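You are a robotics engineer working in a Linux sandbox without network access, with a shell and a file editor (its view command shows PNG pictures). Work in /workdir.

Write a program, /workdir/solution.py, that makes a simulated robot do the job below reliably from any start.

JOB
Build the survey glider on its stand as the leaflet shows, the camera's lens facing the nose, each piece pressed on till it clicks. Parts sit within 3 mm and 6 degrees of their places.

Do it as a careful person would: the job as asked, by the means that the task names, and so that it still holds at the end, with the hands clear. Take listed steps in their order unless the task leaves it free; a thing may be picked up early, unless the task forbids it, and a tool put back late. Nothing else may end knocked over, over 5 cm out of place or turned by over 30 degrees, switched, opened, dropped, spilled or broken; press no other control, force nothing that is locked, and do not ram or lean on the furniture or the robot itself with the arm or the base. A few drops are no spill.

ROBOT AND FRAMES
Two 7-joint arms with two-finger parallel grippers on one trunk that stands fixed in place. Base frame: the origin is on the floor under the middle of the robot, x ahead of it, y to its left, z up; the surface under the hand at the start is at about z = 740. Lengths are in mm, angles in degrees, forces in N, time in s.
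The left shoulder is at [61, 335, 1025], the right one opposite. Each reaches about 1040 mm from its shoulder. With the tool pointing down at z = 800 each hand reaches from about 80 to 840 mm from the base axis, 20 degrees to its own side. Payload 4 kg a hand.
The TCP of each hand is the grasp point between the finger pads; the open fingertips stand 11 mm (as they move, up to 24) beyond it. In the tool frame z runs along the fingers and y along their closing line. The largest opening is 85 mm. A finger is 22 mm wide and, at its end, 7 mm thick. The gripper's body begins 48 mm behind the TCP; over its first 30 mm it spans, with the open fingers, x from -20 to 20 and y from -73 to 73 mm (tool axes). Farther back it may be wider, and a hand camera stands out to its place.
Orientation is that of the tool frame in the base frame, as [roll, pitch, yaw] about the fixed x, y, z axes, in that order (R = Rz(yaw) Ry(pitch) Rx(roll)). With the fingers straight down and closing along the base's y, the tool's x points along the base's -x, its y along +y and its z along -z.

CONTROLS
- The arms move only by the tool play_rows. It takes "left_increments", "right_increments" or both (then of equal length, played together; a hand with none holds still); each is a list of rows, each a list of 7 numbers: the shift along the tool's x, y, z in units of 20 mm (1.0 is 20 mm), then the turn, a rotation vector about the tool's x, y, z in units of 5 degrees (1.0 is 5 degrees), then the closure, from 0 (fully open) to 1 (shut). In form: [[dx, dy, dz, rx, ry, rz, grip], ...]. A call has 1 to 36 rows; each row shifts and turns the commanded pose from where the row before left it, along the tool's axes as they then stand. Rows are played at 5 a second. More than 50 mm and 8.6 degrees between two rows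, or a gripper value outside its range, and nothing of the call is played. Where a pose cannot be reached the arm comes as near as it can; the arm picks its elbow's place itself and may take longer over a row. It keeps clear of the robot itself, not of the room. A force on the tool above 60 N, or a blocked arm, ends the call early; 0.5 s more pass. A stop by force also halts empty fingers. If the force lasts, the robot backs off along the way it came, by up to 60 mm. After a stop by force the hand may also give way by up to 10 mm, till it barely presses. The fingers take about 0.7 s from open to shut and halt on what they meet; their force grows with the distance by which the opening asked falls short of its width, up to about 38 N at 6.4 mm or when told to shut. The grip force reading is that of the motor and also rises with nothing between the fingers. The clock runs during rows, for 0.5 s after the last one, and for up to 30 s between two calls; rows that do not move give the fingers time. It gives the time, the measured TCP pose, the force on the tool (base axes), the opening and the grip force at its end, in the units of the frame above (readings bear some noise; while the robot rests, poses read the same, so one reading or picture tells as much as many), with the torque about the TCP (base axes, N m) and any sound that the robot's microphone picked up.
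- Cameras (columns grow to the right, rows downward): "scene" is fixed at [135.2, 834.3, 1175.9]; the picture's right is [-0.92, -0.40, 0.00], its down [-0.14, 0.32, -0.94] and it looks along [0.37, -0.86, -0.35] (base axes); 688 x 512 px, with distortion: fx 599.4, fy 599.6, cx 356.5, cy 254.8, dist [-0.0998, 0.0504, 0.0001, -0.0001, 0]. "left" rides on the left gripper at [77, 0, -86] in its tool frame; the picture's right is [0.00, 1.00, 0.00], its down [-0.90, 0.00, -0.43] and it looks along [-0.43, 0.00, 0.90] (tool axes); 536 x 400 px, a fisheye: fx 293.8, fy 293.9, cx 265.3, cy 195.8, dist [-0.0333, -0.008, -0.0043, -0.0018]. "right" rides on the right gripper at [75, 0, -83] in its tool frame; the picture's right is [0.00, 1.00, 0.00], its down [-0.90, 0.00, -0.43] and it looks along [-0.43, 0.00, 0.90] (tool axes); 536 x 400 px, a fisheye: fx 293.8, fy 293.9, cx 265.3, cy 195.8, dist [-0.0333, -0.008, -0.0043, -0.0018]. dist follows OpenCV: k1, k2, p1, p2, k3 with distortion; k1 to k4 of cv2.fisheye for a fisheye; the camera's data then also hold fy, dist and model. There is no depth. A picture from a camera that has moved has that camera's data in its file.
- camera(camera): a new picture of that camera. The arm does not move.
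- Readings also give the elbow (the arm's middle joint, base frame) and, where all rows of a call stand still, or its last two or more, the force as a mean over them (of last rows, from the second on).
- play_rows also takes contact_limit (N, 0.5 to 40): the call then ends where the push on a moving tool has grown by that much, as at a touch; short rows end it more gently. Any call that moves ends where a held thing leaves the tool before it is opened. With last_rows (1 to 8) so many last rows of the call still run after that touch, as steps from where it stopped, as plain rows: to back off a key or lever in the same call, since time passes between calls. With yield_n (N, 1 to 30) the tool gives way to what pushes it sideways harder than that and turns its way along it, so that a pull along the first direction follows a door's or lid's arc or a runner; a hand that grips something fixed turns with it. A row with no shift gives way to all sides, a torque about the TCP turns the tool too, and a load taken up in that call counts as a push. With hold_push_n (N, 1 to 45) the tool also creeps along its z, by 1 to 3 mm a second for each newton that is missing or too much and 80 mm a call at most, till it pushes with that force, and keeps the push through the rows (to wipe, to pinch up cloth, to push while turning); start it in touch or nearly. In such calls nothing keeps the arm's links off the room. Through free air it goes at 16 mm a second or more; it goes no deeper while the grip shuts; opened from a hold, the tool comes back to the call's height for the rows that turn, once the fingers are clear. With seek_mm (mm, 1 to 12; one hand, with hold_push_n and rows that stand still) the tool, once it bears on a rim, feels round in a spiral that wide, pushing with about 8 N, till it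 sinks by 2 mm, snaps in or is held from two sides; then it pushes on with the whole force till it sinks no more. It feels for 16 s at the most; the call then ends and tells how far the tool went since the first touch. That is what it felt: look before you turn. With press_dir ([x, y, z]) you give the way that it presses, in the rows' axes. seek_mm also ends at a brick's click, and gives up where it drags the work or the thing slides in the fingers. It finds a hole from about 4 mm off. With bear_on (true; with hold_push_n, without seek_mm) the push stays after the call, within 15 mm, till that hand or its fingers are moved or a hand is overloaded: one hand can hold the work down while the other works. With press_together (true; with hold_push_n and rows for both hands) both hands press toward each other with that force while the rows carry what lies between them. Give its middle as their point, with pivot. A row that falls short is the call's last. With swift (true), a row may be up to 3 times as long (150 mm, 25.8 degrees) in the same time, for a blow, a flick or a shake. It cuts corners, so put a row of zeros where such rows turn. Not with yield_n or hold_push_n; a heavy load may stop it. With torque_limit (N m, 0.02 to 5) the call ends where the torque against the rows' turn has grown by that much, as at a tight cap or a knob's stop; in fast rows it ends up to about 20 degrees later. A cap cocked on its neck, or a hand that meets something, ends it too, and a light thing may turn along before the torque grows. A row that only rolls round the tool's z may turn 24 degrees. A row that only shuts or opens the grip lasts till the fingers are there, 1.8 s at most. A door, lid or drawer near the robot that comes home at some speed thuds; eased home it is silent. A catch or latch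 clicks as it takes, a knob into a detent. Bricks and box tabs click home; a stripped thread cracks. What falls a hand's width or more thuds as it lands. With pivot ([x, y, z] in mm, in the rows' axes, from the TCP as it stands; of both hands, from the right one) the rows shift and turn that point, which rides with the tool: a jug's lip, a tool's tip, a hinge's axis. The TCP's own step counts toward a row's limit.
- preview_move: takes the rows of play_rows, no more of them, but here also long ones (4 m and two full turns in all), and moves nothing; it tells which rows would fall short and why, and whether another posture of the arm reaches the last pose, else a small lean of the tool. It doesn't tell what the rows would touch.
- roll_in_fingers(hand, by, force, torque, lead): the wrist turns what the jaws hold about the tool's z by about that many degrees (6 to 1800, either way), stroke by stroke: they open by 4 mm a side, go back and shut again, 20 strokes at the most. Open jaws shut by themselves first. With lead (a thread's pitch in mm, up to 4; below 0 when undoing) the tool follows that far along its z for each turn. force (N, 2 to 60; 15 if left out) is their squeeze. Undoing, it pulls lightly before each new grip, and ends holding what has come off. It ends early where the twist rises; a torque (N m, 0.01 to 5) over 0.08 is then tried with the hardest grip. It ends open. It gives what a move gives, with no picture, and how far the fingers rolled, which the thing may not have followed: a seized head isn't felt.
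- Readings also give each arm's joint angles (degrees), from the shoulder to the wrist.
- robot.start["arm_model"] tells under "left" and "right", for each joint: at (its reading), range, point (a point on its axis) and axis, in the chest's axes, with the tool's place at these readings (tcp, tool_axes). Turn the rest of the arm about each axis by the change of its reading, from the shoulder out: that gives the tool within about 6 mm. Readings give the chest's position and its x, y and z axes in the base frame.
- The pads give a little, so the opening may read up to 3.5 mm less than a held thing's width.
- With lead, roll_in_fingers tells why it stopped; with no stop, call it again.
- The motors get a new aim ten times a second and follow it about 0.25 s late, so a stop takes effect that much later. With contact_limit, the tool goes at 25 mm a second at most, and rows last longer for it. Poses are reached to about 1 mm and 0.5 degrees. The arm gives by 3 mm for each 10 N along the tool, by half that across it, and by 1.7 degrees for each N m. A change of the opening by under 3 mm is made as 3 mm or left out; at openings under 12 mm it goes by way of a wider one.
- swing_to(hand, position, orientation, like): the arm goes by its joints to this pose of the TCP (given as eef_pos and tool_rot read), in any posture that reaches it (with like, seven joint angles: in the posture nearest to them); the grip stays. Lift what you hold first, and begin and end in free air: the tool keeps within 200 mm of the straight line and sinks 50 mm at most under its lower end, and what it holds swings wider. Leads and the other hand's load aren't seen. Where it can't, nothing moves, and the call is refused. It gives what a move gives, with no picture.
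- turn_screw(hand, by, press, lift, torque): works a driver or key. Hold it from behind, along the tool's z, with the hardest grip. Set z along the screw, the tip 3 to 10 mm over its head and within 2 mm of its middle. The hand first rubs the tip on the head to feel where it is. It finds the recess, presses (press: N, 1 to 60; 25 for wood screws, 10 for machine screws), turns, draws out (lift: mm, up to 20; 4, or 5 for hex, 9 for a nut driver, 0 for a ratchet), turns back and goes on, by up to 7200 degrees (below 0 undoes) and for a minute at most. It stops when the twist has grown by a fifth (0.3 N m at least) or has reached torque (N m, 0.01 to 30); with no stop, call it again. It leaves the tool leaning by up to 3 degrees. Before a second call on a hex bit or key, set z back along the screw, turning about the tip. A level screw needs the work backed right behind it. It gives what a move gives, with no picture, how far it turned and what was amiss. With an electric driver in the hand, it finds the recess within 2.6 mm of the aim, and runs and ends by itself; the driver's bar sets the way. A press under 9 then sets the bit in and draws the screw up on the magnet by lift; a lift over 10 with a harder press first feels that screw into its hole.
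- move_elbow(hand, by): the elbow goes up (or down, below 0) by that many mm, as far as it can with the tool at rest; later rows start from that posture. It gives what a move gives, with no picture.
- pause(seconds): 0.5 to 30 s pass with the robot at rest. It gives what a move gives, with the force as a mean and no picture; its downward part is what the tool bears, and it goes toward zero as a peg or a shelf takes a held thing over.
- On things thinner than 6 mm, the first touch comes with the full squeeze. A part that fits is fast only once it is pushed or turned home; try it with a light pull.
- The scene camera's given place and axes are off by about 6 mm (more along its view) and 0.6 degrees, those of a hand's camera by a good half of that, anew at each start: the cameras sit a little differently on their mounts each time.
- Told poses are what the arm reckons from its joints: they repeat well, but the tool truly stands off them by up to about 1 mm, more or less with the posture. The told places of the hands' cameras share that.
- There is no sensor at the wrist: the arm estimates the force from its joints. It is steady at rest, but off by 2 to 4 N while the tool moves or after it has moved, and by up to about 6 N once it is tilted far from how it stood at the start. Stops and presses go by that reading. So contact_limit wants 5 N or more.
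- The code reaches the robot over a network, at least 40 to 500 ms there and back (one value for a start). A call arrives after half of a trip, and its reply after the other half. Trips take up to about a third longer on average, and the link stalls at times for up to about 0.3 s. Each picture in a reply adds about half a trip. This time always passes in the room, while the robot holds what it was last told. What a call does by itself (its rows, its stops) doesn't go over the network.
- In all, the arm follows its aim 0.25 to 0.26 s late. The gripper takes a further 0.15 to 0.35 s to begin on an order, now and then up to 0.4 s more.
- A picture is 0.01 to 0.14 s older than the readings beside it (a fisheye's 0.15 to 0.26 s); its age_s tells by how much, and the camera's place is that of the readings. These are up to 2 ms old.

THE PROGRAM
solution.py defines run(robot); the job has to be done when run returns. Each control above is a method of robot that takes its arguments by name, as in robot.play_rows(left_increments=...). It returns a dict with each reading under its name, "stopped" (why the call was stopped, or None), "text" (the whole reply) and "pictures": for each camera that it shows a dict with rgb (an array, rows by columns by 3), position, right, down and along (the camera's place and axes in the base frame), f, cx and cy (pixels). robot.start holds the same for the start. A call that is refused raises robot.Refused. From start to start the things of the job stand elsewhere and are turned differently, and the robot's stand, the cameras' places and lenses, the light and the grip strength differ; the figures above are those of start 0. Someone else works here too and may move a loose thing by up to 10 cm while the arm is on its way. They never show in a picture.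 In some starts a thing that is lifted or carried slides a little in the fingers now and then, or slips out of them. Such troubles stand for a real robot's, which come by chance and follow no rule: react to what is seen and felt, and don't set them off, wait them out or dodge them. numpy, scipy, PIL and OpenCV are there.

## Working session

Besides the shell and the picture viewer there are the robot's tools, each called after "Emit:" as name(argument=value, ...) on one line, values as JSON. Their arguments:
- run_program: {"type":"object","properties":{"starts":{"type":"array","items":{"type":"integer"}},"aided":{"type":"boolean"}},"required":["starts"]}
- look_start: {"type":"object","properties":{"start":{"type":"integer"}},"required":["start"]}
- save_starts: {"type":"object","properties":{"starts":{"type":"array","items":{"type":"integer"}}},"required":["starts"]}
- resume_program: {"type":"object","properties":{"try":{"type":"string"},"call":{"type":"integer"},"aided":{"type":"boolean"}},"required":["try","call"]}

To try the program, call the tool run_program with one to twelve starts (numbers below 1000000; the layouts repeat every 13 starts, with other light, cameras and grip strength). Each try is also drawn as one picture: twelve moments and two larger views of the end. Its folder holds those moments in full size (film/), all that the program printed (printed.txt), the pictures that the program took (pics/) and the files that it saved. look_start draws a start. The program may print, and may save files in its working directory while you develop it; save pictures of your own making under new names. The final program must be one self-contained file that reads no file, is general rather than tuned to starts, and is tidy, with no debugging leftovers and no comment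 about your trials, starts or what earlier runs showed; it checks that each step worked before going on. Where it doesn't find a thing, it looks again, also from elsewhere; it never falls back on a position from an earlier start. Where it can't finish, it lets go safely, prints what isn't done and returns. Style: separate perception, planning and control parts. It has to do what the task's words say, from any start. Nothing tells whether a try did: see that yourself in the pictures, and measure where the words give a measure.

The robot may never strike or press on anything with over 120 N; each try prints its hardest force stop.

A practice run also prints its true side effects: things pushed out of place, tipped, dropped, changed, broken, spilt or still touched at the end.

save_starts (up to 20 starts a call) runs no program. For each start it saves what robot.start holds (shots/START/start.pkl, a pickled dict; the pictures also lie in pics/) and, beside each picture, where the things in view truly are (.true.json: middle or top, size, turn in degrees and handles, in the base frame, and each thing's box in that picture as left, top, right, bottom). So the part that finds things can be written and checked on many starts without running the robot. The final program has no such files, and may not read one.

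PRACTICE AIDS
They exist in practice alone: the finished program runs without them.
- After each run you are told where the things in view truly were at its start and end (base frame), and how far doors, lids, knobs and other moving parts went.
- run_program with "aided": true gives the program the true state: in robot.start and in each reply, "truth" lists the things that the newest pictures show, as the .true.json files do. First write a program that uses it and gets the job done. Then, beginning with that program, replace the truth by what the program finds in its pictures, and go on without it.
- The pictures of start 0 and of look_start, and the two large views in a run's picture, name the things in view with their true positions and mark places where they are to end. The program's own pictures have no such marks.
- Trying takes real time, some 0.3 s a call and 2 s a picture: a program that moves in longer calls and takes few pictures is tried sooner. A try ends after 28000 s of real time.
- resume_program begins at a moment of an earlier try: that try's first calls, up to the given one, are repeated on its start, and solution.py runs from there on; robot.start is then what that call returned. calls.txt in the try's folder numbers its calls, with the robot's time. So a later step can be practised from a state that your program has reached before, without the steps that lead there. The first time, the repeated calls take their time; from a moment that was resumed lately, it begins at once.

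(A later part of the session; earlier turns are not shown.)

```bash
cd /workdir; ls; wc -l src/*; cat runs/011_start3/log.txt | head -150
```

```text
dev
pics
runs
shots
solution.py
src
start0
v
   182 src/a_geometry.py
   260 src/b_models.py
   221 src/c2_search.py
    61 src/c3_measure.py
   282 src/c_vision.py
    68 src/d_arms.py
   396 src/e_plan.py
   122 src/f_control.py
   404 src/g_job.py
  1996 total
   2.6    move right [495.1, -353.4, 1070.0] off [0.3 0. ] dj 294 [40.0, 27.0, 69.0, 83.0, -25.0, 87.0, -152.0]  []
  15.0    swing right True
  19.2    swing left True
  44.5   found green-tipped wing [544.0, 153.0, 748.7] [-0.01  0.    1.  ]
  44.5   found red-tipped wing [549.0, -118.6, 749.3] [-0.02 -0.    1.  ]
  44.5   found tailplane [454.2, -298.1, 749.7] [0.02 0.01 1.  ]
  44.5   found beam [449.4, 80.8, 748.6] [-0.  0.  1.]
  44.5   found fin [464.3, 343.7, 758.6] [ 0.06  1.   -0.08]
  44.5   found wing clamp [372.0, 345.6, 749.1] [0.01 0.01 1.  ]
  44.5   found camera pod [472.4, 176.3, 749.2] [ 0.01 -0.    1.  ]
  44.5   found canopy [355.3, 221.0, 758.0] [-0.04  1.   -0.05]
  44.5   found long pin [471.0, -197.4, 756.3] [ 0.05  1.   -0.02]
  44.5   found long pin [321.3, -121.1, 756.1] [-0.02  1.   -0.01]
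  44.5   found long pin [402.3, -299.3, 755.4] [-0.01  1.   -0.02]
  44.5   found long pin [363.8, -369.3, 757.4] [-0.01  1.   -0.03]
  44.5   found short pin [480.1, -215.4, 755.7] [-0.01  1.   -0.  ]
  44.5   found short pin [356.1, -183.8, 755.7] [-0.    1.    0.02]
  44.5 == beam on the stand cpu 31
  44.5    state 0 call 22
  44.5  take left beam [449.4, 80.8, 748.6] (5, 0, 4)Y lean0 c1.7 open35 
  78.0   track#1 beam 0.91/0.91 d[-0.5, -0.7, -1.3] a0 | green-tipped wing 0.94/0.94 d[0.2, 0.3, -2.4] a1
  80.5   track#3 beam 0.89/0.89 d[0.2, -0.2, 0.5] a1 | green-tipped wing 0.95/1.00 d[-0.0, 0.0, -0.4] a0
  85.2   closed left 18.4 for 18.6
  87.0   held#4 l [0.83] own0.83 [-0.0, 0.1, 0.1] [-0.0, -0.3, 0.3] 
  87.0  seat left [457.4, -10.1, 798.8]
  95.5    move right [518.6, -141.2, 900.4] off [0.9 0.3] dj 292 [-46.0, 96.0, -97.0, 92.0, 40.0, 60.0, 172.0]  []
  95.5   held#6 lr [0.83, 0.76] own0.85 [0.0, 0.2, -0.0] [-2.0, 0.3, -0.0]  base d[1.2, -1.6, -0.8] piece@[-1.0, -0.6, 36.0] tilt1.7 yaw-179.6
  97.8   held#8 lr [0.82, 0.78] own0.84 [-0.0, 0.0, 0.0] [-0.1, -0.1, -0.0]  base d[-0.3, 0.0, 0.0] piece@[0.3, -1.9, 26.2] tilt0.1 yaw-180.0
 104.0    PRESS 30.0 3 moved [ -1.    1.  -22.6] F [-0.5, 1.1, 2.5] w 18.4 ['the left tool went since the first touch: [-0.4, 1.0, -14.9]', 'heard: snap'] stopped in row 5 (left hand): it sank and bears again, or is held from two sides; the commanded pose is now the measured one
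 108.2   seated#10 0.81 0.85 [0.9, 1.0, -0.6] [0.5, -0.1, 0.1]
 108.2 == long pin in hole 3 cpu 33
 108.2    state 1 call 45
 108.2  take right long pin [363.8, -369.3, 757.4] (0, -4.5, 5)X lean0 c2.6 open28 
 116.5   track#11 long pin 0.84/0.84 d[1.0, -1.1, -1.9] a1 | tailplane 0.94/0.94 d[0.4, -0.3, 0.7] a4 | long pin 0.84/0.84 d[1.3, -0.6, -0.4] a2
 118.5   found long pin [315.4, -355.3, 762.4] [ 0.01  0.99 -0.11]
 118.5   track#13 long pin 0.46/0.16 d[0.6, -0.5, -1.6] a1 | long pin 0.92/0.92 d[-0.1, 0.0, 0.7] a1 | tailplane 0.91/0.89 d[0.1, -0.0, -0.1] a1 | long pin 0.88/0.91 d[-0.3, -0.1, 0.5] a2
 120.9   track#15 long pin 0.91/0.90 d[-0.1, 0.1, -0.5] a2 | long pin 0.80/0.42 d[0.3, 0.1, -0.6] a1
 125.7   closed right 12.0 for 11.8
 127.4   held#16 r [0.79] own0.79 [0.3, -0.3, 0.9] [0.2, -1.5, 0.5]  flip-11
 127.4  hand_over [399.2, -270.3, 827.0] (0, 0, 23)Y lean0 c0.4
 131.2    move right [398.8, -281.4, 845.9] off [38.1 37.8] dj 280 [-65.0, 95.0, -110.0, 122.0, 67.0, 84.0, 176.0] stopped in row 11 (right hand): the arm was blocked (upper arm on something outside); the commanded pose is now the measured one []
 131.2   EXC hand_over Mishap('the right hand did not get where it should')
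 131.2  hand_over [399.2, -270.3, 827.0] (0, 0, 23)Y lean0 c0.3
 132.6    move right [398.8, -281.4, 845.9] off [44.7 38. ] dj 281 [-65.0, 95.0, -112.0, 122.0, 68.0, 87.0, 176.0] stopped in row 1 (right hand): the arm was blocked (upper arm on something outside); the commanded pose is now the measured one []
 132.6   EXC hand_over Mishap('the right hand did not get where it should')
 132.6  hand_over [399.2, -270.3, 827.0] (0, 0, 23)Y lean0 c0.3
 133.8    move right [398.8, -281.4, 845.9] off [50.8 37.8] dj 281 [-65.0, 95.0, -114.0, 122.0, 68.0, 89.0, 176.0] stopped in row 1 (right hand): the arm was blocked (upper arm on something outside); the commanded pose is now the measured one []
 133.8   EXC hand_over Mishap('the right hand did not get where it should')
 133.8  hand_over [399.2, -270.3, 827.0] (0, 0, 23)Y lean0 c0.3
 135.1    move right [398.8, -281.4, 845.9] off [58.3 37.7] dj 282 [-65.0, 95.0, -116.0, 122.0, 69.0, 91.0, 176.0] stopped in row 1 (right hand): the arm was blocked (upper arm on something outside); the commanded pose is now the measured one []
 135.1   EXC hand_over Mishap('the right hand did not get where it should')
 135.1  hand_over [399.2, -270.3, 827.0] (0, 0, 23)Y lean0 c0.3
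 136.4    move right [398.8, -281.4, 845.9] off [65.9 37.8] dj 282 [-65.0, 95.0, -118.0, 122.0, 69.0, 93.0, 176.0] stopped in row 1 (right hand): the arm was blocked (upper arm on something outside); the commanded pose is now the measured one []
 136.4   EXC hand_over Mishap('the right hand did not get where it should')
 136.4  hand_over [399.2, -270.3, 827.0] (0, 0, 23)Y lean0 c0.3
 137.7    move right [398.8, -281.4, 845.9] off [72.1 37.8] dj 282 [-65.0, 95.0, -119.0, 122.0, 70.0, 94.0, 176.0] stopped in row 1 (right hand): the arm was blocked (upper arm on something outside); the commanded pose is now the measured one []
 137.7   EXC hand_over Mishap('the right hand did not get where it should')
 137.7  hand_over [399.2, -270.3, 827.0] (0, 0, 23)Y lean0 c0.3
 139.0    move right [398.8, -281.4, 845.9] off [78.7 38. ] dj 283 [-64.0, 95.0, -120.0, 122.0, 70.0, 96.0, 176.0] stopped in row 1 (right hand): the arm was blocked (upper arm on something outside); the commanded pose is now the measured one []
 139.0   EXC hand_over Mishap('the right hand did not get where it should')
 139.0  hand_over [399.2, -270.3, 827.0] (0, 0, 23)Y lean0 c0.3
 140.3    move right [398.8, -281.4, 845.9] off [85.3 38.3] dj 283 [-64.0, 95.0, -122.0, 122.0, 70.0, 98.0, 176.0] stopped in row 1 (right hand): the arm was blocked (upper arm on something outside); the commanded pose is now the measured one []
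 140.3   EXC hand_over Mishap('the right hand did not get where it should')
 140.3  hand_over [399.2, -270.3, 827.0] (0, 0, 23)Y lean0 c0.4
 141.6    move right [398.8, -281.4, 845.9] off [90.8 38.5] dj 284 [-64.0, 95.0, -123.0, 122.0, 70.0, 99.0, 176.0] stopped in row 1 (right hand): the arm was blocked (upper arm on something outside); the commanded pose is now the measured one []
 141.6   EXC hand_over Mishap('the right hand did not get where it should')
 141.6  hand_over [399.2, -270.3, 827.0] (0, 0, 23)Y lean0 c0.4
 142.9    move right [398.8, -281.4, 845.9] off [95.9 38.6] dj 284 [-64.0, 95.0, -124.0, 122.0, 71.0, 100.0, 176.0] stopped in row 1 (right hand): the arm was blocked (upper arm on something outside); the commanded pose is now the measured one []
 142.9   EXC hand_over Mishap('the right hand did not get where it should')
 142.9   EXC carry_out GiveUp('long pin in hole 3: too many tries')
 142.9  put_down
 147.9    move right [500.7, -354.3, 776.4] off [4.7 0.3] dj 36 [-43.0, 85.0, -94.0, 102.0, 81.0, 95.0, 121.0] stopped in row 5 (right hand): the force on the tool changed by as much as was asked; the commanded pose now lies on the row's line, as far along as the tool got []
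 157.7    swing right True
 157.7 end cpu 38
```

```bash
cd /workdir; cat src/a_geometry.py src/b_models.py
```

```text
"""Builds the survey glider on its stand.

Every piece is found in the hand cameras by fitting a model of its outline, picked up, passed to the
other hand if it lies on its side, lined up over its seat under both cameras and pressed on till it
clicks. Lengths are in mm, angles in degrees, forces in N; a pose is a 4 x 4 matrix.
"""
import contextlib
import copy
import functools
import heapq
import itertools
import re
from dataclasses import dataclass, field, replace

import cv2
import numpy as np
from scipy.linalg import block_diag
from scipy.spatial import ConvexHull
from scipy.spatial.transform import Rotation

# ======================================================================================================
# Geometry
# ======================================================================================================

X, Y, Z = np.eye(3)


def unit(v):
    v = np.asarray(v, float)
    return v / np.maximum(np.linalg.norm(v, axis=-1, keepdims=True), 1e-12)


def pose(rotation=np.eye(3), at=(0, 0, 0)):
    matrix = np.eye(4)
    matrix[:3, :3], matrix[:3, 3] = rotation, at
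    return matrix


def shift(v):
    return pose(at=v)


def turn(vector, about=(0, 0, 0)):
    """The turn by a rotation vector (degrees) about a point."""
    rotation = Rotation.from_rotvec(np.radians(vector)).as_matrix()
    return pose(rotation, np.asarray(about, float) - rotation @ about)


def turn_between(a, b):
    """The rotation vector (degrees, base axes) that takes the axes of pose a to those of pose b."""
    return np.degrees(Rotation.from_matrix(b[:3, :3] @ a[:3, :3].T).as_rotvec())


def frame(y, z, at=(0, 0, 0)):
    """The pose with this z axis, and with its y axis as near to y as can be."""
    z = unit(z)
    x = unit(np.cross(y, z))
    return pose(np.column_stack([x, np.cross(z, x), z]), at)


def inverse(matrix):
    return pose(matrix[:3, :3].T, -matrix[:3, :3].T @ matrix[:3, 3])


def apply(matrix, points):
    return np.asarray(points, float) @ matrix[:3, :3].T + matrix[:3, 3]


def angle(a, b):
    return float(np.degrees(np.arccos(np.clip(unit(a) @ unit(b), -1, 1))))


def apart(a, b, point=(0, 0, 0)):
    """How far two poses of a thing differ: the distance at one of its points, and the angle."""
    return float(np.linalg.norm(apply(a, point) - apply(b, point))), float(np.linalg.norm(turn_between(a, b)))


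def ramp(value, low, high):
    return np.clip((value - low) / (high - low), 0, 1)


class Solid:
    """A convex piece of one colour, with its face planes and with points sampled along its edges."""

    def __init__(self, colour, corners, spacing=2.0):
        self.colour, self.corners = colour, np.asarray(corners, float)
        hull = ConvexHull(self.corners)
        self.planes = np.unique(hull.equations.round(6), axis=0)
        self.centre = (self.corners.min(0) + self.corners.max(0)) / 2
        self.radius = np.linalg.norm(self.corners - self.centre, axis=1).max()
        face, slot = np.nonzero(hull.neighbors > np.arange(len(hull.neighbors))[:, None])
        sides = np.stack([hull.equations[face, :3], hull.equations[hull.neighbors[face, slot], :3]], 1)
        ends = np.stack([hull.simplices[face, (slot + 1) % 3], hull.simplices[face, (slot + 2) % 3]], 1)
        bent = (sides[:, 0] * sides[:, 1]).sum(1) < 0.99999
        sides, ends = sides[bent], ends[bent]
        lengths = np.linalg.norm(self.corners[ends[:, 1]] - self.corners[ends[:, 0]], axis=1)
        counts = np.maximum(1, np.round(lengths / spacing)).astype(int)
        edge = np.repeat(np.arange(len(ends)), counts)
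        self.ends, self.sides = ends[edge], sides[edge]
        self.share = np.concatenate([(np.arange(n) + 0.5) / n for n in counts])[:, None]
        span = self.corners[self.ends[:, 1]] - self.corners[self.ends[:, 0]]
        self.points = self.corners[self.ends[:, 0]] + self.share * span
        self.steps = span / counts[edge, None]
        self.skin = np.vstack([self.corners, self.points])

    def distance(self, points):
        """Signed distance of points; too small rather than too large beside an edge."""
        return (points @ self.planes[:, :3].T + self.planes[:, 3]).max(-1)

    def entry(self, eye, rays):
        """How far each unit ray from the eye goes till it enters; infinite where it misses."""
        result = np.full(len(rays), np.inf)
        offset = self.centre - eye
        near = np.nonzero(offset @ offset - (rays @ offset) ** 2 < self.radius ** 2)[0]
        if len(near):
            slope = rays[near] @ self.planes[:, :3].T
            depth = -(self.planes[:, :3] @ eye + self.planes[:, 3]) / np.where(slope == 0, 1e-12, slope)
            enter = np.where(slope < 0, depth, -np.inf).max(1)
            leave = np.where(slope >= 0, depth, np.inf).min(1)
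            result[near] = np.where((enter < leave) & (enter > 0), enter, np.inf)
        return result


class Shape:
    """A rigid thing made of convex solids. The first solid has the thing's main colour."""

    def __init__(self, solids):
        self.solids = solids
        self.corners = np.vstack([solid.corners for solid in solids])
        self.centre = (self.corners.min(0) + self.corners.max(0)) / 2
        self.radius = np.linalg.norm(self.corners - self.centre, axis=1).max()
        self.centres = np.array([solid.centre for solid in solids])
        self.radii = np.array([solid.radius for solid in solids])


def gap(shape, place, others, limit=15.0):
    """The clearance, up to limit, between a placed shape and a list of (shape, pose); below 0 in overlap."""
    best = limit
    for other, other_place in others:
        there = inverse(other_place) @ place
        centres = apply(there, shape.centres)
        loose = np.linalg.norm(centres[:, None] - other.centres, axis=2) - shape.radii[:, None] - other.radii
        back = inverse(there)
        for i, j in zip(*np.nonzero(loose < best)):
            a, b = shape.solids[i], other.solids[j]
            if b.distance(centres[i]) - a.radius > best or a.distance(apply(back, b.centre)) - b.radius > best:
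                continue
            for solid, points in ((b, apply(there, a.skin)), (a, apply(back, b.skin))):
                points = points[((points - solid.centre) ** 2).sum(1) < (solid.radius + max(best, 0)) ** 2]
                if len(points):
                    best = min(best, solid.distance(points).min())
    return float(best)


def circle(radius, centre=(0, 0), sides=24):
    around = np.linspace(0, 2 * np.pi, sides, endpoint=False)
    return np.column_stack([np.cos(around), np.sin(around)]) * radius + centre


def rounded(half_x, half_y, radius, sides=16):
    """The outline of a rectangle with round corners."""
    return np.vstack([circle(radius, (sx * (half_x - radius), sy * (half_y - radius)), sides)
                      for sx in (-1, 1) for sy in (-1, 1)])


def stack(*layers):
    """The corners of (outline, height) layers."""
    return np.vstack([np.column_stack([outline, np.full(len(outline), z)]) for outline, z in layers])


def prism(outline, bottom, top):
    return stack((outline, bottom), (outline, top))


def box(xs, ys, zs):
    return np.array(list(itertools.product(xs, ys, zs)), float)


def lathe(profile, centre=(0, 0), sides=24):
    """The corners of a round thing with a profile of (radius, height)."""
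    return stack(*[(circle(radius, centre, sides), z) for radius, z in profile])


# ======================================================================================================
# Models: the gripper, the workplace and the kit
# ======================================================================================================

TABLE_TOP, BOARD_TOP = 740.0, 748.6
FULL_OPENING = 85.0


def fingertip(opening):
    """How far the fingertips stand beyond the TCP."""
    return np.sqrt(57.49 ** 2 - (opening / 2 - 5.6) ** 2) - 33.2


def plate(outline, half_thickness):
    """The corners of an outline in y and z, given a thickness along x."""
    return prism(np.array(outline, float), -half_thickness, half_thickness)[:, [2, 0, 1]]


def gripper(opening):
    """A hand with its camera and wrist, in the tool frame."""
    return gripper_at(round(min(max(opening, 0), FULL_OPENING)))


@functools.lru_cache(None)
def gripper_at(opening):
    h, tip = opening / 2, fingertip(opening)
    knee = (55 + 7 * np.sqrt(opening / FULL_OPENING), -70 - 24 * opening / FULL_OPENING)
    finger = [plate([(h, tip), (h + 7, tip), (h + 7, tip - 37.5), (h, tip - 37.5)], 11),
              plate([(h + 7, tip - 2), (h + 10, tip - 3), (h + 15, tip - 37), (h + 7, tip - 37)], 8),
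              plate([(h + 1, tip - 38), (h + 16, tip - 37), (h + 30, tip - 52), (h + 1, tip - 52)], 14),
              plate(np.vstack([circle(6.5, (h + 7, tip - 45), 8), circle(7, (13, -84), 8)]), 19.5),
              plate(np.vstack([circle(7, (h + 26, tip - 57), 8), circle(7, knee, 8), [(24, -96)]]), 14)]
    body = [stack((rounded(28, 32, 5, 4), -72), (circle(38, sides=12), -92), (circle(40, sides=12), -140)),
            prism(circle(48, sides=12), -350, -135),
            box((-54, -30), (-22, 22), (-120, -80)),
            box((30, 84), (-47, 47), (-165, -133))]
    camera = [box((30, 68), (-8, 8), (-122, -98)),
              apply(shift((82, 0, -97)) @ turn((0, -25.5, 0)), box((-16, 16), (-16, 16), (-16, 8)))]
    pieces = finger + [corners * [1, -1, 1] for corners in finger] + body + camera
    return Shape([Solid("dark", corners, 3 if i < 10 else 12) for i, corners in enumerate(pieces)])


def fingers(opening):
    """What a hand's own camera sees of it."""
    return Shape(gripper(opening).solids[:11])


PADS = Shape([Solid("dark", box((-10, 10), (side * 42.5, side * 49.6), (-26.6, 10.9))) for side in (-1, 1)])


def hub(bottom=0.0, top=19.2):
    """A piece with round ends that goes over two pins."""
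    return prism(np.vstack([circle(9.3, (10, 0)), circle(9.3, (-10, 0))]), bottom, top)


def aerofoil(y, front, back, top):
    chord = back - front
    return [(front, y, 2.4), (front, y, 0.55 * top + 0.5), (front + 0.15 * chord, y, top), (front + 0.4 * chord, y, top),
            (back, y, 3.4), (back, y, 2.4), (front + 0.35 * chord, y, 0)]


def pin(colour, length):
    shaft = lathe([(5.6, 0.2), (5.9, 0.6), (5.9, length - 0.6), (5.6, length - 0.2)])
    return [Solid(colour, shaft), Solid(colour, lathe([(5.9, 17.4), (7.3, 19), (7.3, 20.6), (5.9, 22.2)]))]


def wing(side, tip_colour, lug):
    tip = [(x, y, z) for y in (186.1, 190.3) for x, z in ((12, 0), (-25.3, 0), (-10.1, 26.6), (-28.3, 26.6))]
    pieces = [("white", aerofoil(25.7, 27, -27.8, 9) + aerofoil(186.1, 12, -25.3, 7.4)),
              ("white", box((-19, 19), (10, 25.7), (0, 19.2))), ("white", hub(*lug)),
              ("white", box((-14, 14), (5, 11), lug)), (tip_colour, tip)]
    return [Solid(colour, np.multiply(corners, [1, side, 1])) for colour, corners in pieces]


def beam():
    nose = [(x, y * side) for x, y in ((110, 9.3), (120, 6.8), (126, 4.4), (129.6, 0.8)) for side in (-1, 1)]
    rings = [Solid("blue", prism(circle(8.9, (x, 0)), 18, 19.1)) for x in (40, 20, -60, -80)]
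    return [Solid("red", prism(np.vstack([circle(9.3, (-100, 0)), nose]), 0, 19)), *rings]


def stand():
    posts = [Solid("grey", prism(circle(8.7, (x, 0)), 9, 49.8)) for x in (-100, 100)]
    pegs = [Solid(None, lathe([(6, 49.8), (6, 66), (4.5, 67.6)], (x, 0))) for x in (-100, 100)]
    return [Solid("grey", prism(rounded(121.6, 37.2, 8.6), 0.4, 9.2), 3), *posts, *pegs]


def tailplane():
    blade = np.array(aerofoil(8, 17.4, -19.1, 7) + aerofoil(72.3, -2, -24.3, 7))
    return [Solid("white", hub()), Solid("white", blade), Solid("white", blade * [1, -1, 1])]


def fin():
    blade = [(x, y, z) for y in (-2.7, 2.7) for x, z in ((18.6, 19.2), (-18.7, 19.2), (-10.2, 69.7), (-29.9, 69.7))]
    return [Solid("red", hub(0, 20)), Solid("red", blade)]


def canopy():
    layers = ((1, 0), (1, 10), (0.97, 17.8), (0.85, 23), (0.62, 26.7), (0.28, 28.7))
    return [Solid("teal", stack(*[(circle(size, sides=32) * [19.6, 11.6], z) for size, z in layers]))]


def pod():
    body = stack((rounded(14, 12.9, 2), 0.4), (rounded(14, 12.9, 2), 28), (rounded(12.9, 11.8, 2), 29.1))
    return [Solid("yellow", body), Solid("dark", plate(circle(7.6, (0, 18.2)), 3.75) + [17.75, 0, 0]),
            Solid("dark", prism(circle(6.5), 0.35, 1))]


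BOARD = Shape([Solid("board", box((-145.3, 145.3), (-385.5, 385.5), (-0.1, 0)), 8)])
GROUND = Shape([Solid(None, box((-150, 150), (-390, 390), (-60, 0)), 10),
                Solid(None, box((-400, 900), (-900, 900), (-60, TABLE_TOP - BOARD_TOP)), 500)])
RACK = Shape([Solid("wood", box((-125.8, -99), (-315.8, -115.2), (0, 12.4)), 3)])
LEAFLET = Shape([Solid("white", [(x, y, z) for y in (-210, 210) for x, z in ((0, 8), (2, 8), (148, 265), (150, 265))], 8),
                 Solid(None, [(x, y, z) for y in (-210, 210) for x, z in ((3, 0), (150, 262), (195, 0))], 40)])


SHIFTING, PASSING, PRESSING = range(3)


@dataclass(eq=False)
class Grip:
    """A way to hold a piece, in the piece's frame: the closing line, the way the fingers point and the spot
    between their tips. use is the most that the grip is good for."""
    use: int
    closing: np.ndarray
    pointing: np.ndarray
    tips: tuple
    width: float
    cost: float = 0.0


@dataclass(eq=False)
class Grasp:
    """A grip made definite: tool is the TCP's pose in the piece's frame. Twins of one grasp share their family."""
    grip: Grip
    tool: np.ndarray
    cost: float
    family: tuple


@dataclass(eq=False)
class Kind:
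    """A kind of piece. Its x axis points to the glider's nose, z up, and the origin is under its hole or holes.

    ups are the ways up it can lie, the usual one first; twins are the turns that leave it the same.
    """
    name: str
    shape: Shape
    ups: list
    grips: list
    twins: list = field(default_factory=lambda: [np.eye(4)])
    count: int = 1

    @property
    def colour(self):
        return self.shape.solids[0].colour

    def grasps(self):
        """Each grip on each twin, with the camera on either side, straight and leaning about the closing line."""
        found = {}
        for grip, lean, half, twin in itertools.product(self.grips, (0, 10, -10, 20, -20), (0, 180), self.twins):
            tips = frame(grip.closing, grip.pointing, grip.tips) @ shift(-Z * 11 * abs(np.sin(np.radians(lean))))
            tool = twin @ tips @ turn(Z * half) @ turn(Y * lean) @ shift(-Z * fingertip(grip.width))
            grasp = Grasp(grip, tool, grip.cost + abs(lean) / 30, (grip, lean, half))
            found.setdefault(tuple(tool.round(2).ravel()), grasp)
        return list(found.values())

    def resting(self, up):
        """The pose that puts the piece this way up on z = 0, with its middle over the origin."""
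        up = unit(up)
        place = turn(unit(np.cross(up, Z) + 1e-9 * X) * angle(up, Z))
        middle = apply(place, self.shape.centre)
        return shift((-middle[0], -middle[1], -apply(place, self.shape.corners)[:, 2].min())) @ place


def spins(count, flip_about=None):
    """Equal turns about z; with flip_about, also those after a turn end over end about that height."""
    turns = [turn(Z * 360 * i / count) for i in range(count)]
    return turns if flip_about is None else turns + [t @ turn(Y * 180, Z * flip_about) for t in turns]


def from_sides(use, closing, x, depth, z, width, cost=0.0):
    """The grips from the left and from the right whose tips reach that far beyond the piece's middle plane."""
    return [Grip(use, closing, side * Y, (x, side * depth, z), width, cost) for side in (-1, 1)]


def beam_grips():
    grips = [Grip(PRESSING, Y, -Z, (x, 0, 4), 18.6, cost) for x, cost in ((5, 0), (-15, 0.3), (25, 0.3))]
    for x in (-45, 60):
        grips += [Grip(PASSING, Y, -Z, (x, 0, 4), 18.6), Grip(PASSING, Y, Z, (x, 0, 15), 18.6),
                  *from_sides(PASSING, Z, x, 5.5, 9.5, 19)]
    return grips


def wing_grips(side):
    return [Grip(PRESSING, X, -Z, (0, side * 6, 4), 38.6), Grip(PRESSING, X, -Z, (0, side * 11, 4), 38.6, 0.4),
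            Grip(SHIFTING, X, -Z, (-2.5, side * 75, 1.5), 50), Grip(PASSING, X, Z, (-2.5, side * 75, 12), 50)]


def pin_grips(length):
    return [Grip(PRESSING, Y, -Z, (0, 0, 23), 11.8), Grip(PRESSING, Y, -Z, (4, 0, 23), 11.8, 0.3),
            Grip(PASSING, X, -Y, (0, -4.5, 5), 11.8), Grip(PASSING, X, -Y, (0, -4.5, 1), 11.8, 0.3),
            Grip(PASSING, Y, Z, (0, 0, 16.5), 11.8),
            *[Grip(SHIFTING, X, -Y, (0, -4.5, z), 11.8) for z in (34, length - 5)],
            *[Grip(SHIFTING, Z, -Y, (x, -4, length / 2), length, 0.3 + abs(x) / 8) for x in (0, 8, -8)]]


STAND = Kind("stand", Shape(stand()), [Z], [], spins(2))
BEAM = Kind("beam", Shape(beam()), [Z, Y, -Y, -Z], beam_grips())
GREEN_WING = Kind("green-tipped wing", Shape(wing(-1, "green", (0, 9.8))), [Z, (0, -0.04, -1)], wing_grips(-1))
RED_WING = Kind("red-tipped wing", Shape(wing(1, "red", (9.8, 19.6))), [Z, (0, 0.04, -1)], wing_grips(1))
TAILPLANE = Kind("tailplane", Shape(tailplane()), [Z, (0, 0.24, -1), (0, -0.24, -1)],
                 [Grip(PRESSING, Y, -Z, (0, 0, 8.5), 18.6), Grip(PRESSING, X, -Z, (0, 0, 4), 38.6, 1.2),
                  Grip(PASSING, X, Z, (0, 0, 14), 38.6)])
FIN = Kind("fin", Shape(fin()), [(0, 1, -0.125), (0, -1, -0.125), Z],
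           [Grip(PRESSING, Y, -Z, (0, 0, 5), 18.6), Grip(PRESSING, Y, -Z, (-3, 0, 21.5), 5.4, 0.3),
            *from_sides(PASSING, X, 0, 6.5, 7, 38.6), *from_sides(SHIFTING, Z, -12, 3, 34.8, 69.7, 0.5)])
CLAMP = Kind("wing clamp", Shape([Solid("orange", hub())]), [Z, Y],
             [Grip(PRESSING, Y, -Z, (0, 0, 4), 18.6), Grip(PRESSING, X, -Z, (0, 0, 4), 38.6, 1.2),
              Grip(PASSING, X, -Y, (0, -6, 6), 38.6), Grip(SHIFTING, Z, -Y, (0, -6, 9.6), 19.2)], spins(2, 9.6))
POD = Kind("camera pod", Shape(pod()), [Z, Y, -Y, X, -Z],
           [Grip(PRESSING, Y, -Z, (0, 0, 5), 25.8), Grip(PRESSING, Y, -Z, (0, 0, 15), 25.8, 0.6),
            Grip(SHIFTING, X, -Z, (3.75, 0, 8), 35.5), Grip(PASSING, X, Z, (3.75, 0, 24), 35.5),
            Grip(PASSING, Y, Z, (0, 0, 10), 25.8, 0.5), Grip(PASSING, Y, -X, (-9, 0, -1), 25.8),
            Grip(SHIFTING, Z, -X, (-9, 0, 14.7), 28.7), *from_sides(PASSING, X, 3.75, 7, 12, 35.5),
            *from_sides(SHIFTING, Z, 0, 8, 14.7, 28.7)])
CANOPY = Kind("canopy", Shape(canopy()), [(0, 1, -0.05), Z, -Z],
              [Grip(PRESSING, Y, -Z, (0, 0, 3), 23.2), Grip(PRESSING, Y, -Z, (0, 0, 7), 23.2, 0.3),
               Grip(PASSING, X, -Y, (0, -7, 7), 39.2), Grip(SHIFTING, Z, -Y, (0, -7, 14.3), 28.7, 0.5),
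               Grip(PASSING, X, Z, (0, 0, 17), 39.2)], spins(2))
LONG_PIN = Kind("long pin", Shape(pin("blue", 59.6)), [(0, 1, -0.038), Z, -Z], pin_grips(59.6), spins(4), 4)
SHORT_PIN = Kind("short pin", Shape(pin("dark", 39.6)), [Y, Z], pin_grips(39.6), spins(4, 19.8), 2)
KINDS = [STAND, GREEN_WING, RED_WING, TAILPLANE, BEAM, FIN, CLAMP, POD, CANOPY, LONG_PIN, SHORT_PIN]


@dataclass(eq=False)
class Step:
    """A line of the leaflet: a piece, its seat in the beam's frame and how far it slides on to get there."""
    name: str
    kind: Kind
    seat: tuple
    stroke: float


def hole(number, height=0.0):
    return 100.0 - 20 * number, 0.0, height


POST_HEIGHT = 50.3
STEPS = [Step("beam on the stand", BEAM, hole(5), 17.6),
         *[Step(f"long pin in hole {n}", LONG_PIN, hole(n), 20) for n in (3, 4, 8, 9)],
         *[Step(f"short pin in hole {n}", SHORT_PIN, hole(n), 20) for n in (1, 6)],
         Step("green-tipped wing", GREEN_WING, hole(3.5, 20), 40),
         Step("red-tipped wing", RED_WING, hole(3.5, 20), 30),
         Step("wing clamp", CLAMP, hole(3.5, 40), 20),
         Step("tailplane", TAILPLANE, hole(8.5, 20), 40),
         Step("fin", FIN, hole(8.5, 40), 20),
         Step("canopy", CANOPY, hole(1, 20), 20),
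         Step("camera pod", POD, hole(6, 20), 20)]
```

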